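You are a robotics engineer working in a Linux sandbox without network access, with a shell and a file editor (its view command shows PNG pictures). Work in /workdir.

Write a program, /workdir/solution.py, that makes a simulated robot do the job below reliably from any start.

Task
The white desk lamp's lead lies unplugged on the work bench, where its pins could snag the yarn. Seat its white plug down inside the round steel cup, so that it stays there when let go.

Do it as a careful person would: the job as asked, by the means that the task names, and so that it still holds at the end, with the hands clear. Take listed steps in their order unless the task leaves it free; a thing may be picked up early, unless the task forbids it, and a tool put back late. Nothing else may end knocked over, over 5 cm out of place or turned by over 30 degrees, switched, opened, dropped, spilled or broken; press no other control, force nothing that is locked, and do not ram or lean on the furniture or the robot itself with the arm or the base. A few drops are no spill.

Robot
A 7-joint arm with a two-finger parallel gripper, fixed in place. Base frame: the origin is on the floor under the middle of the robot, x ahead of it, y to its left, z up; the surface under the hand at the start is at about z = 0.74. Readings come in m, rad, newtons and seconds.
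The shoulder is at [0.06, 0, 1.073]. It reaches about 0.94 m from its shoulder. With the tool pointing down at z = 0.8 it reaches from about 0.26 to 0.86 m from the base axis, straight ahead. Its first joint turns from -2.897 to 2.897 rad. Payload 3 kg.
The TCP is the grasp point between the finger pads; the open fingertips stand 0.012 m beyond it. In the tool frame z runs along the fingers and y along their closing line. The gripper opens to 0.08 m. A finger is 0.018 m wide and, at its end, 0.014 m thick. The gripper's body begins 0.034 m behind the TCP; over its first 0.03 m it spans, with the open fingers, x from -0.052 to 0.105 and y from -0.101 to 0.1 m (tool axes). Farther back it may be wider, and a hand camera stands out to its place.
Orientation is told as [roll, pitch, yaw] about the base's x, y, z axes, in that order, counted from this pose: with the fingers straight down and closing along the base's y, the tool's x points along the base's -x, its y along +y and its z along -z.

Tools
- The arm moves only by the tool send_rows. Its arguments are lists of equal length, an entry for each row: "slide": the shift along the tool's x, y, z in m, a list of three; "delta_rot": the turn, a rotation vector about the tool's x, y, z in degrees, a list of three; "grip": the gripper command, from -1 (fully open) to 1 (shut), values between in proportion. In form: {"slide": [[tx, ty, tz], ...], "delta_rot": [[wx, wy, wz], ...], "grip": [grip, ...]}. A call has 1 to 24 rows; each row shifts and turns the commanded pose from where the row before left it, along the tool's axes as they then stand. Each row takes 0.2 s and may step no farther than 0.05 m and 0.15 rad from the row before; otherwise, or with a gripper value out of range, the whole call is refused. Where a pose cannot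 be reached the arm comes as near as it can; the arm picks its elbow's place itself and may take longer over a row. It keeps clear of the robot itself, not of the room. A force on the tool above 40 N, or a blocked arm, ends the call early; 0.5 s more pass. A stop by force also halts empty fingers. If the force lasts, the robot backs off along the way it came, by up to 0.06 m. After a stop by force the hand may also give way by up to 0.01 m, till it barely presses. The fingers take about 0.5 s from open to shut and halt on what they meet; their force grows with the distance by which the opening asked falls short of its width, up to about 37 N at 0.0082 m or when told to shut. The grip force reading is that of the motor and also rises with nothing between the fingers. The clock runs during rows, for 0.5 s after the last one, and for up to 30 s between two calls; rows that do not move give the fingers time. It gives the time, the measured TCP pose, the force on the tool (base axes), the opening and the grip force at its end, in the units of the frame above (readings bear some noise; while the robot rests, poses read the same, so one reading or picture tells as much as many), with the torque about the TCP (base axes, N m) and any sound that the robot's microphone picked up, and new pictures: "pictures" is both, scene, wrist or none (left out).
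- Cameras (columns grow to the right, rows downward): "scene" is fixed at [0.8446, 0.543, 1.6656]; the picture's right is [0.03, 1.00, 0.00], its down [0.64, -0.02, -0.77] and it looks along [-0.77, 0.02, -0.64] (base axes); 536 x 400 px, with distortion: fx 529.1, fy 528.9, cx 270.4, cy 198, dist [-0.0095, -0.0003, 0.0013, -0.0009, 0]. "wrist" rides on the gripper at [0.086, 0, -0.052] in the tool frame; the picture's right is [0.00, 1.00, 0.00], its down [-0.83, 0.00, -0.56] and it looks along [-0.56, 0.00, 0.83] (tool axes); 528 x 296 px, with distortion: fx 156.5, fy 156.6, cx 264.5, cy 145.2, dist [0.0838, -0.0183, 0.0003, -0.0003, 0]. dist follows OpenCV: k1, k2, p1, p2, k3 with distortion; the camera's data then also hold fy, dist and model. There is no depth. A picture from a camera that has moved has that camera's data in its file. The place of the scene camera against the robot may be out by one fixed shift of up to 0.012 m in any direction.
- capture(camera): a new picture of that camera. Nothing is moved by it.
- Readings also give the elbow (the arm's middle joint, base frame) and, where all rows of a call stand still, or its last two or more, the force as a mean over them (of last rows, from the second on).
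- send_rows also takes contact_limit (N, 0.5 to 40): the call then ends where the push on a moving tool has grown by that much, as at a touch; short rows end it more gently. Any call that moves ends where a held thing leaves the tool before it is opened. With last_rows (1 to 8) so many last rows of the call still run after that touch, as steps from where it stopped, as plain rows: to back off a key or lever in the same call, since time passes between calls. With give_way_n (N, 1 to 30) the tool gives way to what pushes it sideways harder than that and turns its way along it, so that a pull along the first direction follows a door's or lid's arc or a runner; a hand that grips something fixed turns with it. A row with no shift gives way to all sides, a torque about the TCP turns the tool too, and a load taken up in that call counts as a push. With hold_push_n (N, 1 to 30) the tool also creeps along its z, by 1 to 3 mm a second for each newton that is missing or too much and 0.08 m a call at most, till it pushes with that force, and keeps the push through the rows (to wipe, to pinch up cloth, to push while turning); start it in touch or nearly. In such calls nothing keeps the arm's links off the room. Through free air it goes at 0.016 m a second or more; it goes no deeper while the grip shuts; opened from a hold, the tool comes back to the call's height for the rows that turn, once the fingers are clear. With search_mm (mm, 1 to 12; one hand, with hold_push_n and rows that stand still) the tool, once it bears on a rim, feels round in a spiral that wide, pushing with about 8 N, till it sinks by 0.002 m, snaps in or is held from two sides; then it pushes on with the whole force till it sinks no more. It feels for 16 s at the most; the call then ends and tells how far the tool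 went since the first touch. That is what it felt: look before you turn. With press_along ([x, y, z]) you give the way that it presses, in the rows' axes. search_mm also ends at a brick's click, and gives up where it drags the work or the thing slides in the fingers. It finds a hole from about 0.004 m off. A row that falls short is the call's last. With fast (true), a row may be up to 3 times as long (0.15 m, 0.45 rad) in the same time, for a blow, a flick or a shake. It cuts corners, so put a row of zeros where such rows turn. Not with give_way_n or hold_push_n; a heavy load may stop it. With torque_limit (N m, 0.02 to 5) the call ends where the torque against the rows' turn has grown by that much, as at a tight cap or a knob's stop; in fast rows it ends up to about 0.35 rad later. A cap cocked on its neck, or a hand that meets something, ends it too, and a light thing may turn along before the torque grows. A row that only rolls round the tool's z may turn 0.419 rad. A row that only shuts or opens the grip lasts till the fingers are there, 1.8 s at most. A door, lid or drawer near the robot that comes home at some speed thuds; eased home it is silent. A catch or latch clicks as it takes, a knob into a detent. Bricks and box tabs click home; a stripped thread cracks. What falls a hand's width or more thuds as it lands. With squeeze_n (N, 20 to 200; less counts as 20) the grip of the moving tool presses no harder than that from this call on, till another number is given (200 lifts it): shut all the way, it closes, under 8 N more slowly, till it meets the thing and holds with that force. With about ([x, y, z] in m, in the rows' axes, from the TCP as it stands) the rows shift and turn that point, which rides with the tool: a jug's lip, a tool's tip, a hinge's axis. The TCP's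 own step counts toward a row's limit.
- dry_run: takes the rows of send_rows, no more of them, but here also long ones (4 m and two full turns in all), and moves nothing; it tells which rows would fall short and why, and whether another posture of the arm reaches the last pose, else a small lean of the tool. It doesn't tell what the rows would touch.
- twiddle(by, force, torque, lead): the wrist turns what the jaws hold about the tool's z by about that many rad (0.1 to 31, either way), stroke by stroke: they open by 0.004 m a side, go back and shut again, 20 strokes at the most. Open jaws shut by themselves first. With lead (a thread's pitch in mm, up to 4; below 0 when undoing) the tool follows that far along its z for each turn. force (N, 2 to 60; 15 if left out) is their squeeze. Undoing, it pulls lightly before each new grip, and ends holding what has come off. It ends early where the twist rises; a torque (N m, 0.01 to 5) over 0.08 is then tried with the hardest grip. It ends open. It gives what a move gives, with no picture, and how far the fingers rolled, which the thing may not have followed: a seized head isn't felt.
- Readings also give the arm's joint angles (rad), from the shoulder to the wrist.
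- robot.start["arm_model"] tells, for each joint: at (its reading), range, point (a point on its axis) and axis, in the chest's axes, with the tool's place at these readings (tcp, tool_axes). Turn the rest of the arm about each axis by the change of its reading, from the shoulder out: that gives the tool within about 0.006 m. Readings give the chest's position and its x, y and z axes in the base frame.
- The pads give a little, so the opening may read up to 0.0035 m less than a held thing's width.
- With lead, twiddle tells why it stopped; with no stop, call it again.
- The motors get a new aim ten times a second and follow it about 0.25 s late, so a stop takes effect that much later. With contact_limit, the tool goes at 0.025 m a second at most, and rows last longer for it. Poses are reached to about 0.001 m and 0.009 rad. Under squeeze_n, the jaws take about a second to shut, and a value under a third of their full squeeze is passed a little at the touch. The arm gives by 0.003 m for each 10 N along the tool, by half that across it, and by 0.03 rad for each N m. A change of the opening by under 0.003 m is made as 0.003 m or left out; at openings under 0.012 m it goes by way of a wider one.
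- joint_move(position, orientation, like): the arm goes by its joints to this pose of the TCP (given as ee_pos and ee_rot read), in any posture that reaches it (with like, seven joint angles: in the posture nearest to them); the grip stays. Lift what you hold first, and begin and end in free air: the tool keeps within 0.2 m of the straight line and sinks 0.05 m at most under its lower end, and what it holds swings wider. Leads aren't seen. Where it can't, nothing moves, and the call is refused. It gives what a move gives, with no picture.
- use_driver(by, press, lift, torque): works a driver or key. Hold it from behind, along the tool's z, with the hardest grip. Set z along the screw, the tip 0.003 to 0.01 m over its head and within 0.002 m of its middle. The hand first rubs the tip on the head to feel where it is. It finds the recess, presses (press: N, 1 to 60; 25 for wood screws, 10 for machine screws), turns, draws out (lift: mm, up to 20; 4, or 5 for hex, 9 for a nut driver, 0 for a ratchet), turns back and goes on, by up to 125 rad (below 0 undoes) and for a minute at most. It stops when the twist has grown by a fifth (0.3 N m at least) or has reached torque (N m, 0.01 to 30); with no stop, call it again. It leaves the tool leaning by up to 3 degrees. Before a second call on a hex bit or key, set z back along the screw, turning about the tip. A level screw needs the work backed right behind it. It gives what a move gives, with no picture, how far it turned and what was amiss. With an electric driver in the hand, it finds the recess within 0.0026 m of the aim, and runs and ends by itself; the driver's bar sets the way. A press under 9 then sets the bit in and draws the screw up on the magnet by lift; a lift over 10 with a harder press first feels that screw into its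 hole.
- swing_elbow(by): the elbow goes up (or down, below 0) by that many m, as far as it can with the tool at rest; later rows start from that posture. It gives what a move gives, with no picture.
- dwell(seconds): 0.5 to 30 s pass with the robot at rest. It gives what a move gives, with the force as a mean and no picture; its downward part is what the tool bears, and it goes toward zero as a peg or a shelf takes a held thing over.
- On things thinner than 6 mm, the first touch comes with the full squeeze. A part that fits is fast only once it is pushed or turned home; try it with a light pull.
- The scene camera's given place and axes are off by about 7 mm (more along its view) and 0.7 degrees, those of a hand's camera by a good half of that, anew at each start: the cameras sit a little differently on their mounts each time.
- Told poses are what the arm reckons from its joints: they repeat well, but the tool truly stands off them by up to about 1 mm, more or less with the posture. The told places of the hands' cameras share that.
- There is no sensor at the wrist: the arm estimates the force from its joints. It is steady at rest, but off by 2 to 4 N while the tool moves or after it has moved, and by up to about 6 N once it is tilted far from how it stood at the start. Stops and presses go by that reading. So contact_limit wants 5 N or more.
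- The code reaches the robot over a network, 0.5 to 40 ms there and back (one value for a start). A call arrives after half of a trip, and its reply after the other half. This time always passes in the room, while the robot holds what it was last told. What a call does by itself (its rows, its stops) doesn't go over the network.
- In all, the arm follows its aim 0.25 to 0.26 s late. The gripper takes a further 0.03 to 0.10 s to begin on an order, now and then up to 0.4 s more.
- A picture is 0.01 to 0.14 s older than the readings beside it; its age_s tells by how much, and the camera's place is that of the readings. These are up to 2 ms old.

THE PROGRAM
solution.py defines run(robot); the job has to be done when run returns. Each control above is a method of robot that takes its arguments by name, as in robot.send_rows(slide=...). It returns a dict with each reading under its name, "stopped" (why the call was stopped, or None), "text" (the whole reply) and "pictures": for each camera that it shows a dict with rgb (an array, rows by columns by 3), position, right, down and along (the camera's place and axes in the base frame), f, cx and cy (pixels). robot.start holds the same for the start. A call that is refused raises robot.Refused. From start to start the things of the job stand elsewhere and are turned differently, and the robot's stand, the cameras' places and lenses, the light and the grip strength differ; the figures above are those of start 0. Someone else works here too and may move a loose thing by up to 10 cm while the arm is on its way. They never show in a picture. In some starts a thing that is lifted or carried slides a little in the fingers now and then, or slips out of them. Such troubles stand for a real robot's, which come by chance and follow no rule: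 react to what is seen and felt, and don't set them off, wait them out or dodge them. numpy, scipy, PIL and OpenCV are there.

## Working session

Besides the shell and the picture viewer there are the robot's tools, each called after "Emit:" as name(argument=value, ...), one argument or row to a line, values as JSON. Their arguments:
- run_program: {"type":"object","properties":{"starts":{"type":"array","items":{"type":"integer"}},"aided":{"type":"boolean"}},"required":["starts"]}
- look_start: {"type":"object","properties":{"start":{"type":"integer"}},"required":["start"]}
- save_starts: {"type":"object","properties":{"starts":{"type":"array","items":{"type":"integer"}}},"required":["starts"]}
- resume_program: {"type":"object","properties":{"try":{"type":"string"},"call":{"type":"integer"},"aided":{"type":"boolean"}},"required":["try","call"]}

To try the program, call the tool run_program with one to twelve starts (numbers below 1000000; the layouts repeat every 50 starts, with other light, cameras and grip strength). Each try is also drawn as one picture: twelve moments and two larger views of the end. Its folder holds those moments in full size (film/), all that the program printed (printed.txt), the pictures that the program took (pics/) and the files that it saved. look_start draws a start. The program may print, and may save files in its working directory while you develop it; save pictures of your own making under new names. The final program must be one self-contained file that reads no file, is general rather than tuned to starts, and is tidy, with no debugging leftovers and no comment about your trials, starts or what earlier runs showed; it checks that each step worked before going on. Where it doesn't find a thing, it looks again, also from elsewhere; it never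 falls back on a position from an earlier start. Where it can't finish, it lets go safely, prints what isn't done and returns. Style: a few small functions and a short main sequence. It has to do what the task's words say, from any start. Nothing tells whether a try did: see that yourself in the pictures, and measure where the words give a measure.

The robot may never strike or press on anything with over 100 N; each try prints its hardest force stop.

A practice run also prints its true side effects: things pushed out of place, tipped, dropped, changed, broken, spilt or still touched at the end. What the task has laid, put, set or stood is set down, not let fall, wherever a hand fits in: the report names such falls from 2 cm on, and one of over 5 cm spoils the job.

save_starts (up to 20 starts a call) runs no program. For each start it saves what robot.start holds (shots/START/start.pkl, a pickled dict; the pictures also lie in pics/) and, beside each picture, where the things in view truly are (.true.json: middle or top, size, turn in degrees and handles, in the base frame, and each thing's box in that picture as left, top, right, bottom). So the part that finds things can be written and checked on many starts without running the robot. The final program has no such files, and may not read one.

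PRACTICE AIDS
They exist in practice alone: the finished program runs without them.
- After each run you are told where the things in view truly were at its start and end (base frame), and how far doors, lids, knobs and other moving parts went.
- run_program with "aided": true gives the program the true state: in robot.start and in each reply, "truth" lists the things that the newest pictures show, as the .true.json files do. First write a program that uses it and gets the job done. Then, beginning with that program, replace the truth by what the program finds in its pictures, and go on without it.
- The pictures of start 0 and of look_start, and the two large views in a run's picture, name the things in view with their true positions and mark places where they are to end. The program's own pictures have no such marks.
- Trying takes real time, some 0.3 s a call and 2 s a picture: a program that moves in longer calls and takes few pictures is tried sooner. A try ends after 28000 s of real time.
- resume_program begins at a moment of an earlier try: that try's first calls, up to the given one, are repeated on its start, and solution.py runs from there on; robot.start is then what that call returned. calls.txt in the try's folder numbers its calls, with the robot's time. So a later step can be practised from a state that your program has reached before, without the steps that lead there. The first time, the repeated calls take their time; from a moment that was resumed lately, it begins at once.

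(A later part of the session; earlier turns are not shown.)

Emit:
run_program(
  starts=[40,41,42,43,44,45,46,47,48,49],
  aided=false,
)

```text
start 40: the program ran to its end; ended at 55 s after 41 calls; force stops 0; side effects: none; picture: runs/042_start40/film.png
truly, at the start (base frame, m): desk lamp plug middle [0.11, 0.784, 0.761], turned 2.0 degrees; steel cup middle [0.022, 0.521, 0.798], turned 39.0 degrees
truly, at the end (base frame, m): desk lamp plug middle [0.028, 0.525, 0.788], turned 106.0 degrees; steel cup middle [0.022, 0.521, 0.798], turned 39.0 degrees; desk lamp cord middle [0.082, 0.704, 0.784]; woven sample middle [-0.148, 0.777, 0.741], its own corners [[-0.256, 0.671, 0.742], [-0.039, 0.676, 0.741], [-0.043, 0.876, 0.741], [-0.26, 0.871, 0.741]], 100% lying open; desk lamp switch middle [0.087, 0.889, 0.762], slid to -0.0 (shut 0.0, open 0.002); desk lamp middle [0.033, 0.956, 0.968], turned -109.0 degrees; pencil middle [-0.285, 0.75, 0.744], turned 88.0 degrees; tool drawer middle [-0.232, 0.586, 0.626], slid to 0.0 (shut 0.0, open 0.3); yarn scale tare button middle [-0.085, 0.934, 0.759], slid to -0.0 (shut 0.0, open 0.002)
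truly, parts that move: yarn scale tare button slides from 0 (shut) to 2 (open) mm: -0 at the start, -0 to -0 on the way, -0 at the end; desk lamp switch slides from 0 (shut) to 2 (open) mm: -0 at the start, -0 to -0 on the way, -0 at the end; tool drawer slides from 0 (shut) to 300 (open) mm: 0 at the start, 0 to 0 on the way, 0 at the end
The plug is in the cup.

start 41: the program ran to its end; ended at 57 s after 41 calls; force stops 0; side effects: none; picture: runs/042_start41/film.png
truly, at the start (base frame, m): desk lamp plug middle [0.667, 0.513, 0.761], turned -43.0 degrees; steel cup top [0.305, 0.4, 0.744], turned 92.0 degrees; steel cup middle [0.305, 0.4, 0.798], turned 92.0 degrees
truly, at the end (base frame, m): desk lamp plug middle [0.312, 0.398, 0.788], turned 57.0 degrees; steel cup middle [0.305, 0.401, 0.798], turned 92.0 degrees; desk lamp cord middle [0.485, 0.478, 0.786]; woven sample middle [0.48, 0.69, 0.741], its own corners [[0.328, 0.691, 0.742], [0.486, 0.542, 0.741], [0.624, 0.686, 0.741], [0.467, 0.835, 0.741]], 100% lying open; tool drawer middle [0.285, 0.615, 0.626], slid to 0.0 (shut 0.0, open 0.3); pencil middle [0.364, 0.767, 0.744], turned 43.0 degrees; old warp slip middle [0.275, 0.806, 0.74], its own corners [[0.206, 0.83, 0.74], [0.287, 0.733, 0.74], [0.345, 0.782, 0.74], [0.264, 0.879, 0.74]], 100% lying open
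truly, parts that move: yarn scale tare button slides from 0 (shut) to 2 (open) mm: -0 at the start, -0 to -0 on the way, -0 at the end; desk lamp switch slides from 0 (shut) to 2 (open) mm: -0 at the start, -0 to -0 on the way, -0 at the end; tool drawer slides from 0 (shut) to 300 (open) mm: 0 at the start, 0 to 0 on the way, 0 at the end
The plug is in the cup.

start 42: the program ran to its end; ended at 56 s after 43 calls; force stops 0; side effects: none; picture: runs/042_start42/film.png
truly, at the start (base frame, m): desk lamp plug middle [0.16, 0.834, 0.761], turned 2.0 degrees; steel cup middle [0.146, 0.602, 0.798], turned 14.0 degrees
truly, at the end (base frame, m): desk lamp plug middle [0.152, 0.606, 0.788], turned 109.0 degrees; steel cup middle [0.146, 0.602, 0.798], turned 14.0 degrees; desk lamp cord middle [0.179, 0.79, 0.783]; desk lamp switch middle [0.15, 0.953, 0.762], slid to -0.0 (shut 0.0, open 0.002); desk lamp middle [0.076, 0.996, 0.968], turned -88.0 degrees; woven sample middle [-0.098, 0.827, 0.741], its own corners [[-0.206, 0.721, 0.742], [0.011, 0.726, 0.741], [0.007, 0.926, 0.741], [-0.21, 0.921, 0.741]], 100% lying open
truly, parts that move: desk lamp switch slides from 0 (shut) to 2 (open) mm: -0 at the start, -0 to -0 on the way, -0 at the end; yarn scale tare button slides from 0 (shut) to 2 (open) mm: -0 at the start, -0 to -0 on the way, -0 at the end
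The plug is in the cup.

start 43: the program ran to its end; ended at 60 s after 45 calls; force stops 0; side effects: none; picture: runs/042_start43/film.png
truly, at the start (base frame, m): desk lamp plug middle [0.632, 0.477, 0.761], turned -43.0 degrees; steel cup top [0.26, 0.467, 0.744], turned -112.0 degrees; steel cup middle [0.26, 0.467, 0.798], turned -112.0 degrees
truly, at the end (base frame, m): desk lamp plug middle [0.265, 0.465, 0.789], turned 48.0 degrees; steel cup middle [0.259, 0.468, 0.798], turned -112.0 degrees; desk lamp cord middle [0.451, 0.499, 0.784]; woven sample middle [0.445, 0.654, 0.741], its own corners [[0.293, 0.656, 0.742], [0.451, 0.506, 0.741], [0.589, 0.65, 0.741], [0.432, 0.8, 0.741]], 100% lying open; pencil middle [0.329, 0.732, 0.744], turned 43.0 degrees; old warp slip middle [0.24, 0.771, 0.74], its own corners [[0.171, 0.795, 0.74], [0.252, 0.698, 0.74], [0.31, 0.747, 0.74], [0.229, 0.844, 0.74]], 100% lying open; desk lamp switch middle [0.65, 0.59, 0.762], slid to -0.0 (shut 0.0, open 0.002); yarn scale tare button middle [0.6, 0.721, 0.759], slid to -0.0 (shut 0.0, open 0.002)
truly, parts that move: desk lamp switch slides from 0 (shut) to 2 (open) mm: -0 at the start, -0 to -0 on the way, -0 at the end; yarn scale tare button slides from 0 (shut) to 2 (open) mm: -0 at the start, -0 to -0 on the way, -0 at the end
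The plug is in the cup.

start 44: the program ran to its end; ended at 61 s after 45 calls; force stops 0; side effects: none; picture: runs/042_start44/film.png
truly, at the start (base frame, m): desk lamp plug middle [0.632, 0.477, 0.761], turned -43.0 degrees; steel cup top [0.288, 0.572, 0.744], turned 32.0 degrees
truly, at the end (base frame, m): desk lamp plug middle [0.293, 0.568, 0.787], turned 41.0 degrees; steel cup top [0.288, 0.572, 0.744], turned 32.0 degrees; steel cup middle [0.288, 0.572, 0.798], turned 32.0 degrees; pencil middle [0.329, 0.732, 0.744], turned 43.0 degrees; desk lamp cord middle [0.481, 0.553, 0.783]; woven sample middle [0.445, 0.654, 0.741], its own corners [[0.293, 0.656, 0.742], [0.45, 0.506, 0.741], [0.589, 0.65, 0.741], [0.432, 0.8, 0.741]], 100% lying open; old warp slip middle [0.24, 0.771, 0.74], its own corners [[0.17, 0.795, 0.74], [0.252, 0.698, 0.74], [0.31, 0.747, 0.74], [0.228, 0.844, 0.74]], 100% lying open; yarn scale tare button middle [0.6, 0.721, 0.759], slid to -0.0 (shut 0.0, open 0.002); warp card middle [0.134, 0.87, 0.74], turned -41.0 degrees; desk lamp switch middle [0.652, 0.592, 0.762], slid to -0.0 (shut 0.0, open 0.002); desk lamp middle [0.696, 0.666, 0.968], turned -178.0 degrees; ball winder crank middle [0.474, 0.948, 0.769], turned to -0.0 degrees (shut 0.0, open 360.0); yarn scale middle [0.622, 0.82, 0.749], turned -45.0 degrees; leftover yarn middle [0.336, 0.995, 0.757]
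truly, parts that move: yarn scale tare button slides from 0 (shut) to 2 (open) mm: -0 at the start, -0 to -0 on the way, -0 at the end; desk lamp switch slides from 0 (shut) to 2 (open) mm: -0 at the start, -0 to -0 on the way, -0 at the end; ball winder crank turns from 0 (shut) to 360 (open) degrees: -0 at the start, -0 to -0 on the way, -0 at the end
The plug is in the cup.

start 45: the program ran to its end; ended at 114 s after 87 calls; force stops 0; side effects: none; picture: runs/042_start45/film.png
truly, at the start (base frame, m): desk lamp plug middle [0.11, 0.784, 0.761], turned 2.0 degrees; steel cup top [0.051, 0.637, 0.744], turned -139.0 degrees
truly, at the end (base frame, m): desk lamp plug middle [0.055, 0.643, 0.793], turned 115.0 degrees; steel cup top [0.049, 0.639, 0.744], turned -139.0 degrees; steel cup middle [0.049, 0.639, 0.798], turned -139.0 degrees; desk lamp cord middle [0.094, 0.793, 0.781]; desk lamp middle [0.025, 0.947, 0.968], turned -87.0 degrees; desk lamp switch middle [0.1, 0.905, 0.762], slid to -0.0 (shut 0.0, open 0.002); woven sample middle [-0.148, 0.777, 0.741], its own corners [[-0.256, 0.671, 0.742], [-0.039, 0.676, 0.741], [-0.043, 0.876, 0.741], [-0.26, 0.871, 0.741]], 100% lying open; yarn scale tare button middle [-0.085, 0.934, 0.759], slid to -0.0 (shut 0.0, open 0.002); pencil middle [-0.285, 0.75, 0.744], turned 88.0 degrees
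truly, parts that move: yarn scale tare button slides from 0 (shut) to 2 (open) mm: -0 at the start, -0 to -0 on the way, -0 at the end; tool drawer slides from 0 (shut) to 300 (open) mm: 0 at the start, 0 to 0 on the way, 0 at the end; desk lamp switch slides from 0 (shut) to 2 (open) mm: -0 at the start, -0 to -0 on the way, -0 at the end
The plug is in the cup.

start 46: the program ran to its end; ended at 56 s after 41 calls; force stops 0; side effects: none; picture: runs/042_start46/film.png
truly, at the start (base frame, m): desk lamp plug middle [0.632, 0.477, 0.761], turned -43.0 degrees; steel cup top [0.26, 0.369, 0.744], turned 83.0 degrees; steel cup middle [0.26, 0.369, 0.798], turned 83.0 degrees
truly, at the end (base frame, m): desk lamp plug middle [0.266, 0.367, 0.789], turned 56.0 degrees; steel cup top [0.26, 0.37, 0.744], turned 83.0 degrees; steel cup middle [0.26, 0.37, 0.798], turned 83.0 degrees; desk lamp cord middle [0.441, 0.446, 0.785]; woven sample middle [0.445, 0.654, 0.741], its own corners [[0.293, 0.656, 0.742], [0.45, 0.506, 0.741], [0.589, 0.65, 0.741], [0.432, 0.8, 0.741]], 100% lying open; tool drawer middle [0.25, 0.579, 0.626], slid to 0.0 (shut 0.0, open 0.3); pencil middle [0.329, 0.732, 0.744], turned 43.0 degrees; old warp slip middle [0.24, 0.771, 0.74], its own corners [[0.17, 0.795, 0.74], [0.252, 0.698, 0.74], [0.31, 0.747, 0.74], [0.228, 0.844, 0.74]], 100% lying open
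truly, parts that move: yarn scale tare button slides from 0 (shut) to 2 (open) mm: -0 at the start, -0 to -0 on the way, -0 at the end; desk lamp switch slides from 0 (shut) to 2 (open) mm: -0 at the start, -0 to -0 on the way, -0 at the end; tool drawer slides from 0 (shut) to 300 (open) mm: 0 at the start, 0 to 0 on the way, 0 at the end
The plug is in the cup.

start 47: the program ran to its end; ended at 55 s after 43 calls; force stops 0; side effects: none; picture: runs/042_start47/film.png
truly, at the start (base frame, m): desk lamp plug middle [0.06, 0.834, 0.761], turned 2.0 degrees; steel cup middle [0.09, 0.586, 0.798], turned -52.0 degrees
truly, at the end (base frame, m): desk lamp plug middle [0.094, 0.591, 0.789], turned 119.0 degrees; steel cup middle [0.09, 0.586, 0.798], turned -52.0 degrees; desk lamp cord middle [0.102, 0.78, 0.783]; desk lamp switch middle [0.058, 0.956, 0.762], slid to -0.0 (shut 0.0, open 0.002); desk lamp middle [-0.013, 1.004, 0.968], turned -91.0 degrees; woven sample middle [-0.198, 0.827, 0.741], its own corners [[-0.306, 0.721, 0.742], [-0.089, 0.726, 0.741], [-0.093, 0.926, 0.741], [-0.31, 0.921, 0.741]], 100% lying open
truly, parts that move: yarn scale tare button slides from 0 (shut) to 2 (open) mm: -0 at the start, -0 to -0 on the way, -0 at the end; desk lamp switch slides from 0 (shut) to 2 (open) mm: -0 at the start, -0 to -0 on the way, -0 at the end; tool drawer slides from 0 (shut) to 300 (open) mm: 0 at the start, 0 to 0 on the way, 0 at the end
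The plug is in the cup.

start 48: the program ran to its end; ended at 60 s after 43 calls; force stops 0; side effects: none; picture: runs/042_start48/film.png
truly, at the start (base frame, m): desk lamp plug middle [0.632, 0.548, 0.761], turned -43.0 degrees; steel cup middle [0.329, 0.606, 0.798], turned -50.0 degrees
truly, at the end (base frame, m): desk lamp plug middle [0.335, 0.602, 0.788], turned 42.0 degrees; steel cup middle [0.329, 0.606, 0.798], turned -50.0 degrees; desk lamp cord middle [0.521, 0.606, 0.782]; woven sample middle [0.445, 0.725, 0.741], its own corners [[0.293, 0.726, 0.742], [0.45, 0.577, 0.741], [0.589, 0.721, 0.741], [0.432, 0.87, 0.741]], 100% lying open; pencil middle [0.329, 0.803, 0.744], turned 43.0 degrees; old warp slip middle [0.24, 0.841, 0.74], its own corners [[0.171, 0.866, 0.74], [0.252, 0.768, 0.74], [0.31, 0.817, 0.74], [0.229, 0.915, 0.74]], 100% lying open; yarn scale tare button middle [0.6, 0.791, 0.759], slid to -0.0 (shut 0.0, open 0.002); desk lamp middle [0.69, 0.739, 0.968], turned -163.0 degrees; desk lamp switch middle [0.667, 0.657, 0.762], slid to -0.0 (shut 0.0, open 0.002); warp card middle [0.134, 0.94, 0.74], turned -41.0 degrees; yarn scale middle [0.622, 0.891, 0.749], turned -45.0 degrees
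truly, parts that move: yarn scale tare button slides from 0 (shut) to 2 (open) mm: -0 at the start, -0 to -0 on the way, -0 at the end; desk lamp switch slides from 0 (shut) to 2 (open) mm: -0 at the start, -0 to -0 on the way, -0 at the end; ball winder crank turns from 0 (shut) to 360 (open) degrees: -0 at the start, -0 to -0 on the way, -0 at the end
The plug is in the cup.

start 49: the program ran to its end; ended at 59 s after 44 calls; force stops 0; side effects: none; picture: runs/042_start49/film.png
truly, at the start (base frame, m): desk lamp plug middle [0.597, 0.512, 0.761], turned -43.0 degrees; steel cup top [0.276, 0.561, 0.744], turned -162.0 degrees
truly, at the end (base frame, m): desk lamp plug middle [0.281, 0.558, 0.787], turned 42.0 degrees; steel cup top [0.276, 0.561, 0.744], turned -163.0 degrees; steel cup middle [0.276, 0.561, 0.798], turned -163.0 degrees; desk lamp cord middle [0.468, 0.566, 0.783]; woven sample middle [0.41, 0.69, 0.741], its own corners [[0.258, 0.691, 0.742], [0.415, 0.542, 0.741], [0.554, 0.685, 0.741], [0.397, 0.835, 0.741]], 100% lying open; pencil middle [0.293, 0.767, 0.744], turned 43.0 degrees; old warp slip middle [0.205, 0.806, 0.74], its own corners [[0.135, 0.83, 0.74], [0.217, 0.733, 0.74], [0.275, 0.782, 0.74], [0.193, 0.879, 0.74]], 100% lying open; tool drawer middle [0.215, 0.614, 0.626], slid to 0.0 (shut 0.0, open 0.3); yarn scale tare button middle [0.565, 0.756, 0.759], slid to -0.0 (shut 0.0, open 0.002); desk lamp switch middle [0.63, 0.62, 0.762], slid to -0.0 (shut 0.0, open 0.002); desk lamp middle [0.666, 0.698, 0.968], turned -172.0 degrees; warp card middle [0.099, 0.905, 0.74], turned -41.0 degrees
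truly, parts that move: yarn scale tare button slides from 0 (shut) to 2 (open) mm: -0 at the start, -0 to -0 on the way, -0 at the end; desk lamp switch slides from 0 (shut) to 2 (open) mm: -0 at the start, -0 to -0 on the way, -0 at the end; tool drawer slides from 0 (shut) to 300 (open) mm: 0 at the start, 0 to 0 on the way, 0 at the end; ball winder crank turns from 0 (shut) to 360 (open) degrees: -0 at the start, -0 to -0 on the way, -0 at the end
The plug is in the cup.
```

Emit:
run_program(
  starts=[7300,21451,48802,90153,133704,250955,301206,417757,523358,688809,742560,999911],
  aided=false,
)

```text
start 7300: the program ran to its end; ended at 106 s after 78 calls; force stops 0; side effects: none; picture: runs/043_start7300/film.png
truly, at the start (base frame, m): desk lamp plug middle [0.11, 0.739, 0.761], turned 1.0 degrees; steel cup top [0.145, 0.645, 0.744], turned -174.0 degrees; steel cup middle [0.145, 0.645, 0.798], turned -174.0 degrees
truly, at the end (base frame, m): desk lamp plug middle [0.151, 0.652, 0.793], turned 123.0 degrees; steel cup middle [0.146, 0.647, 0.798], turned -173.0 degrees; desk lamp cord middle [0.136, 0.769, 0.781]; desk lamp middle [0.032, 0.897, 0.968], turned -82.0 degrees; desk lamp switch middle [0.11, 0.861, 0.762], slid to -0.0 (shut 0.0, open 0.002); yarn scale tare button middle [-0.085, 0.884, 0.759], slid to -0.0 (shut 0.0, open 0.002); woven sample middle [-0.148, 0.727, 0.741], its own corners [[-0.256, 0.621, 0.742], [-0.039, 0.626, 0.741], [-0.043, 0.826, 0.741], [-0.26, 0.821, 0.741]], 100% lying open
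truly, parts that move: yarn scale tare button slides from 0 (shut) to 2 (open) mm: -0 at the start, -0 to -0 on the way, -0 at the end; desk lamp switch slides from 0 (shut) to 2 (open) mm: -0 at the start, -0 to -0 on the way, -0 at the end
The plug is in the cup.

start 21451: the program ran to its end; ended at 111 s after 76 calls; force stops 0; side effects: none; picture: runs/043_start21451/film.png
truly, at the start (base frame, m): desk lamp plug middle [0.06, 0.834, 0.761], turned 2.0 degrees; steel cup top [-0.007, 0.749, 0.744], turned -178.0 degrees
truly, at the end (base frame, m): desk lamp plug middle [-0.006, 0.744, 0.793], turned 117.0 degrees; steel cup middle [-0.011, 0.739, 0.798], turned 179.0 degrees; desk lamp cord middle [0.033, 0.866, 0.78]; desk lamp middle [-0.027, 0.996, 0.968], turned -88.0 degrees; desk lamp switch middle [0.046, 0.951, 0.762], slid to -0.0 (shut 0.0, open 0.002); woven sample middle [-0.198, 0.827, 0.741], its own corners [[-0.306, 0.721, 0.742], [-0.089, 0.726, 0.741], [-0.093, 0.926, 0.741], [-0.31, 0.921, 0.741]], 100% lying open; yarn scale tare button middle [-0.135, 0.984, 0.759], slid to -0.0 (shut 0.0, open 0.002); pencil middle [-0.335, 0.8, 0.744], turned 88.0 degrees; yarn scale middle [-0.19, 1.07, 0.749], turned 0.0 degrees
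truly, parts that move: yarn scale tare button slides from 0 (shut) to 2 (open) mm: -0 at the start, -0 to -0 on the way, -0 at the end; desk lamp switch slides from 0 (shut) to 2 (open) mm: -0 at the start, -0 to -0 on the way, -0 at the end; tool drawer slides from 0 (shut) to 300 (open) mm: 0 at the start, 0 to 0 on the way, 0 at the end
The plug is in the cup.

start 48802: the program ran to its end; ended at 106 s after 77 calls; force stops 0; side effects: none; picture: runs/043_start48802/film.png
truly, at the start (base frame, m): desk lamp plug middle [0.11, 0.834, 0.761], turned 2.0 degrees; steel cup top [0.148, 0.725, 0.744], turned -165.0 degrees
truly, at the end (base frame, m): desk lamp plug middle [0.152, 0.728, 0.793], turned 131.0 degrees; steel cup middle [0.148, 0.722, 0.798], turned -165.0 degrees; desk lamp cord middle [0.133, 0.856, 0.781]; desk lamp middle [0.028, 0.998, 0.968], turned -84.0 degrees; desk lamp switch middle [0.104, 0.959, 0.762], slid to -0.0 (shut 0.0, open 0.002); woven sample middle [-0.148, 0.827, 0.741], its own corners [[-0.256, 0.721, 0.742], [-0.039, 0.726, 0.741], [-0.043, 0.926, 0.741], [-0.26, 0.921, 0.741]], 100% lying open; yarn scale tare button middle [-0.085, 0.984, 0.759], slid to -0.0 (shut 0.0, open 0.002)
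truly, parts that move: yarn scale tare button slides from 0 (shut) to 2 (open) mm: -0 at the start, -0 to -0 on the way, -0 at the end; desk lamp switch slides from 0 (shut) to 2 (open) mm: -0 at the start, -0 to -0 on the way, -0 at the end
The plug is in the cup.

start 90153: the program ran to its end; ended at 56 s after 45 calls; force stops 0; side effects: none; picture: runs/043_start90153/film.png
truly, at the start (base frame, m): desk lamp plug middle [0.11, 0.734, 0.761], turned 2.0 degrees; steel cup top [0.056, 0.536, 0.744], turned -136.0 degrees; steel cup middle [0.056, 0.536, 0.798], turned -136.0 degrees
truly, at the end (base frame, m): desk lamp plug middle [0.062, 0.54, 0.789], turned 107.0 degrees; steel cup top [0.056, 0.536, 0.744], turned -136.0 degrees; steel cup middle [0.056, 0.536, 0.798], turned -136.0 degrees; desk lamp cord middle [0.111, 0.719, 0.782]; woven sample middle [-0.148, 0.727, 0.741], its own corners [[-0.256, 0.621, 0.742], [-0.039, 0.626, 0.741], [-0.043, 0.826, 0.741], [-0.26, 0.821, 0.741]], 100% lying open; desk lamp middle [0.028, 0.896, 0.968], turned -83.0 degrees; desk lamp switch middle [0.106, 0.859, 0.762], slid to -0.0 (shut 0.0, open 0.002); yarn scale tare button middle [-0.085, 0.884, 0.759], slid to -0.0 (shut 0.0, open 0.002); pencil middle [-0.285, 0.7, 0.744], turned 88.0 degrees
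truly, parts that move: yarn scale tare button slides from 0 (shut) to 2 (open) mm: -0 at the start, -0 to -0 on the way, -0 at the end; desk lamp switch slides from 0 (shut) to 2 (open) mm: -0 at the start, -0 to -0 on the way, -0 at the end
The plug is in the cup.

start 133704: the program ran to its end; ended at 53 s after 42 calls; force stops 0; side effects: none; picture: runs/043_start133704/film.png
truly, at the start (base frame, m): desk lamp plug middle [0.11, 0.784, 0.761], turned 2.0 degrees; steel cup top [0.074, 0.552, 0.744], turned -1.0 degrees; steel cup middle [0.074, 0.552, 0.798], turned -1.0 degrees
truly, at the end (base frame, m): desk lamp plug middle [0.08, 0.556, 0.787], turned 111.0 degrees; steel cup top [0.074, 0.552, 0.744], turned -1.0 degrees; steel cup middle [0.074, 0.552, 0.798], turned -1.0 degrees; desk lamp cord middle [0.121, 0.74, 0.783]; woven sample middle [-0.148, 0.777, 0.741], its own corners [[-0.256, 0.671, 0.742], [-0.039, 0.676, 0.741], [-0.043, 0.876, 0.741], [-0.26, 0.871, 0.741]], 100% lying open; desk lamp switch middle [0.106, 0.904, 0.762], slid to -0.0 (shut 0.0, open 0.002); desk lamp middle [0.034, 0.951, 0.968], turned -91.0 degrees
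truly, parts that move: desk lamp switch slides from 0 (shut) to 2 (open) mm: -0 at the start, -0 to -0 on the way, -0 at the end; yarn scale tare button slides from 0 (shut) to 2 (open) mm: -0 at the start, -0 to -0 on the way, -0 at the end
The plug is in the cup.

start 250955: the program ran to its end; ended at 108 s after 78 calls; force stops 0; side effects: none; picture: runs/043_start250955/film.png
truly, at the start (base frame, m): desk lamp plug middle [0.11, 0.784, 0.761], turned 2.0 degrees
truly, at the end (base frame, m): desk lamp plug middle [0.122, 0.667, 0.793], turned 124.0 degrees; steel cup middle [0.117, 0.662, 0.798], turned 3.0 degrees; desk lamp cord middle [0.118, 0.797, 0.781]; desk lamp middle [0.026, 0.948, 0.968], turned -89.0 degrees; desk lamp switch middle [0.099, 0.903, 0.762], slid to -0.0 (shut 0.0, open 0.002); woven sample middle [-0.148, 0.777, 0.741], its own corners [[-0.256, 0.671, 0.742], [-0.039, 0.676, 0.741], [-0.043, 0.876, 0.741], [-0.26, 0.871, 0.741]], 100% lying open; yarn scale tare button middle [-0.085, 0.934, 0.759], slid to -0.0 (shut 0.0, open 0.002)
truly, parts that move: yarn scale tare button slides from 0 (shut) to 2 (open) mm: -0 at the start, -0 to -0 on the way, -0 at the end; desk lamp switch slides from 0 (shut) to 2 (open) mm: -0 at the start, -0 to -0 on the way, -0 at the end
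The plug is in the cup.

start 301206: the program ran to its end; ended at 63 s after 47 calls; force stops 0; side effects: none; picture: runs/043_start301206/film.png
truly, at the start (base frame, m): desk lamp plug middle [0.632, 0.477, 0.761], turned -43.0 degrees; steel cup top [0.283, 0.564, 0.744], turned 84.0 degrees
truly, at the end (base frame, m): desk lamp plug middle [0.289, 0.561, 0.786], turned 42.0 degrees; steel cup top [0.283, 0.564, 0.744], turned 84.0 degrees; steel cup middle [0.283, 0.564, 0.798], turned 84.0 degrees; pencil middle [0.329, 0.732, 0.744], turned 43.0 degrees; desk lamp cord middle [0.477, 0.549, 0.783]; woven sample middle [0.445, 0.654, 0.741], its own corners [[0.293, 0.656, 0.742], [0.45, 0.506, 0.741], [0.589, 0.65, 0.741], [0.432, 0.8, 0.741]], 100% lying open; old warp slip middle [0.24, 0.771, 0.74], its own corners [[0.171, 0.795, 0.74], [0.252, 0.698, 0.74], [0.31, 0.747, 0.74], [0.229, 0.844, 0.74]], 100% lying open; tool drawer middle [0.25, 0.579, 0.626], slid to 0.0 (shut 0.0, open 0.3); yarn scale tare button middle [0.6, 0.721, 0.759], slid to -0.0 (shut 0.0, open 0.002); warp card middle [0.134, 0.87, 0.74], turned -41.0 degrees; desk lamp switch middle [0.656, 0.588, 0.762], slid to -0.0 (shut 0.0, open 0.002); desk lamp middle [0.706, 0.658, 0.968], turned 178.0 degrees; ball winder crank middle [0.474, 0.948, 0.769], turned to -0.0 degrees (shut 0.0, open 360.0)
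truly, parts that move: yarn scale tare button slides from 0 (shut) to 2 (open) mm: -0 at the start, -0 to -0 on the way, -0 at the end; desk lamp switch slides from 0 (shut) to 2 (open) mm: -0 at the start, -0 to -0 on the way, -0 at the end; tool drawer slides from 0 (shut) to 300 (open) mm: 0 at the start, 0 to 0 on the way, 0 at the end; ball winder crank turns from 0 (shut) to 360 (open) degrees: -0 at the start, -0 to -0 on the way, -0 at the end
The plug is in the cup.

start 417757: the program ran to its end; ended at 72 s after 57 calls; force stops 0; side effects: none; picture: runs/043_start417757/film.png
truly, at the start (base frame, m): desk lamp plug middle [0.16, 0.834, 0.761], turned 2.0 degrees; steel cup top [0.067, 0.629, 0.744], turned -5.0 degrees
truly, at the end (base frame, m): desk lamp plug middle [0.073, 0.632, 0.788], turned 103.0 degrees; steel cup top [0.067, 0.629, 0.744], turned -5.0 degrees; steel cup middle [0.067, 0.629, 0.798], turned -5.0 degrees; desk lamp cord middle [0.139, 0.805, 0.783]; woven sample middle [-0.098, 0.827, 0.741], its own corners [[-0.206, 0.721, 0.742], [0.011, 0.726, 0.741], [0.007, 0.926, 0.741], [-0.21, 0.921, 0.741]], 100% lying open; desk lamp middle [0.072, 0.998, 0.968], turned -90.0 degrees; desk lamp switch middle [0.144, 0.951, 0.762], slid to -0.0 (shut 0.0, open 0.002); yarn scale tare button middle [-0.035, 0.984, 0.759], slid to -0.0 (shut 0.0, open 0.002); pencil middle [-0.235, 0.8, 0.744], turned 88.0 degrees; tool drawer middle [-0.182, 0.636, 0.626], slid to 0.0 (shut 0.0, open 0.3)
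truly, parts that move: yarn scale tare button slides from 0 (shut) to 2 (open) mm: -0 at the start, -0 to -0 on the way, -0 at the end; desk lamp switch slides from 0 (shut) to 2 (open) mm: -0 at the start, -0 to -0 on the way, -0 at the end; tool drawer slides from 0 (shut) to 300 (open) mm: 0 at the start, 0 to 0 on the way, 0 at the end
The plug is in the cup.

start 523358: the program ran to its end; ended at 104 s after 75 calls; force stops 0; side effects: none; picture: runs/043_start523358/film.png
truly, at the start (base frame, m): desk lamp plug middle [0.11, 0.784, 0.761], turned 2.0 degrees; steel cup top [0.152, 0.613, 0.744], turned -81.0 degrees; steel cup middle [0.152, 0.613, 0.798], turned -81.0 degrees
truly, at the end (base frame, m): desk lamp plug middle [0.155, 0.607, 0.791], turned 134.0 degrees; steel cup top [0.151, 0.601, 0.744], turned -80.0 degrees; steel cup middle [0.151, 0.601, 0.798], turned -80.0 degrees; desk lamp cord middle [0.128, 0.751, 0.784]; desk lamp middle [0.028, 0.951, 0.968], turned -100.0 degrees; desk lamp switch middle [0.091, 0.892, 0.762], slid to -0.0 (shut 0.0, open 0.002); woven sample middle [-0.148, 0.777, 0.741], its own corners [[-0.256, 0.671, 0.742], [-0.039, 0.676, 0.741], [-0.043, 0.876, 0.741], [-0.26, 0.871, 0.741]], 100% lying open; yarn scale tare button middle [-0.085, 0.934, 0.759], slid to -0.0 (shut 0.0, open 0.002)
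truly, parts that move: yarn scale tare button slides from 0 (shut) to 2 (open) mm: -0 at the start, -0 to -0 on the way, -0 at the end; desk lamp switch slides from 0 (shut) to 2 (open) mm: -0 at the start, -0 to -0 on the way, -0 at the end
The plug is in the cup.

start 688809: the program ran to its end; ended at 59 s after 44 calls; force stops 0; side effects: none; picture: runs/043_start688809/film.png
truly, at the start (base frame, m): desk lamp plug middle [0.597, 0.512, 0.761], turned -43.0 degrees; steel cup middle [0.269, 0.45, 0.798], turned 105.0 degrees
truly, at the end (base frame, m): desk lamp plug middle [0.275, 0.447, 0.788], turned 53.0 degrees; steel cup middle [0.269, 0.45, 0.798], turned 104.0 degrees; desk lamp cord middle [0.456, 0.505, 0.783]; woven sample middle [0.41, 0.69, 0.741], its own corners [[0.258, 0.691, 0.742], [0.415, 0.542, 0.741], [0.554, 0.685, 0.741], [0.397, 0.835, 0.741]], 100% lying open; pencil middle [0.293, 0.767, 0.744], turned 43.0 degrees; old warp slip middle [0.205, 0.806, 0.74], its own corners [[0.135, 0.83, 0.74], [0.217, 0.733, 0.74], [0.275, 0.782, 0.74], [0.193, 0.879, 0.74]], 100% lying open; desk lamp switch middle [0.628, 0.615, 0.762], slid to -0.0 (shut 0.0, open 0.002); desk lamp middle [0.663, 0.693, 0.968], turned -171.0 degrees; yarn scale tare button middle [0.565, 0.756, 0.759], slid to -0.0 (shut 0.0, open 0.002)
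truly, parts that move: yarn scale tare button slides from 0 (shut) to 2 (open) mm: -0 at the start, -0 to -0 on the way, -0 at the end; desk lamp switch slides from 0 (shut) to 2 (open) mm: -0 at the start, -0 to -0 on the way, -0 at the end
The plug is in the cup.

start 742560: the program ran to its end; ended at 57 s after 45 calls; force stops 0; side effects: none; picture: runs/043_start742560/film.png
truly, at the start (base frame, m): desk lamp plug middle [0.11, 0.784, 0.761], turned 2.0 degrees; steel cup middle [0.03, 0.504, 0.798], turned -96.0 degrees
truly, at the end (base frame, m): desk lamp plug middle [0.036, 0.507, 0.787], turned 103.0 degrees; steel cup middle [0.03, 0.504, 0.798], turned -96.0 degrees; desk lamp cord middle [0.088, 0.688, 0.784]; woven sample middle [-0.148, 0.777, 0.741], its own corners [[-0.256, 0.671, 0.742], [-0.039, 0.676, 0.741], [-0.043, 0.876, 0.741], [-0.26, 0.871, 0.741]], 100% lying open; desk lamp switch middle [0.084, 0.886, 0.762], slid to -0.0 (shut 0.0, open 0.002); desk lamp middle [0.033, 0.955, 0.968], turned -110.0 degrees; pencil middle [-0.285, 0.75, 0.744], turned 88.0 degrees
truly, parts that move: yarn scale tare button slides from 0 (shut) to 2 (open) mm: -0 at the start, -0 to -0 on the way, -0 at the end; desk lamp switch slides from 0 (shut) to 2 (open) mm: -0 at the start, -0 to -0 on the way, -0 at the end
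The plug is in the cup.

start 999911: the program ran to its end; ended at 59 s after 44 calls; force stops 0; side effects: none; picture: runs/043_start999911/film.png
truly, at the start (base frame, m): desk lamp plug middle [0.597, 0.442, 0.761], turned -43.0 degrees
truly, at the end (base frame, m): desk lamp plug middle [0.225, 0.396, 0.787], turned 53.0 degrees; steel cup middle [0.218, 0.398, 0.798], turned 94.0 degrees; desk lamp cord middle [0.409, 0.445, 0.786]; woven sample middle [0.41, 0.619, 0.741], its own corners [[0.258, 0.62, 0.742], [0.415, 0.471, 0.741], [0.554, 0.615, 0.741], [0.397, 0.764, 0.741]], 100% lying open; pencil middle [0.293, 0.697, 0.744], turned 43.0 degrees; tool drawer middle [0.215, 0.544, 0.626], slid to 0.0 (shut 0.0, open 0.3); old warp slip middle [0.205, 0.735, 0.74], its own corners [[0.135, 0.76, 0.74], [0.217, 0.662, 0.74], [0.275, 0.711, 0.74], [0.193, 0.808, 0.74]], 100% lying open
truly, parts that move: yarn scale tare button slides from 0 (shut) to 2 (open) mm: -0 at the start, -0 to -0 on the way, -0 at the end; desk lamp switch slides from 0 (shut) to 2 (open) mm: -0 at the start, -0 to -0 on the way, -0 at the end; tool drawer slides from 0 (shut) to 300 (open) mm: 0 at the start, 0 to 0 on the way, 0 at the end
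The plug is in the cup.
```

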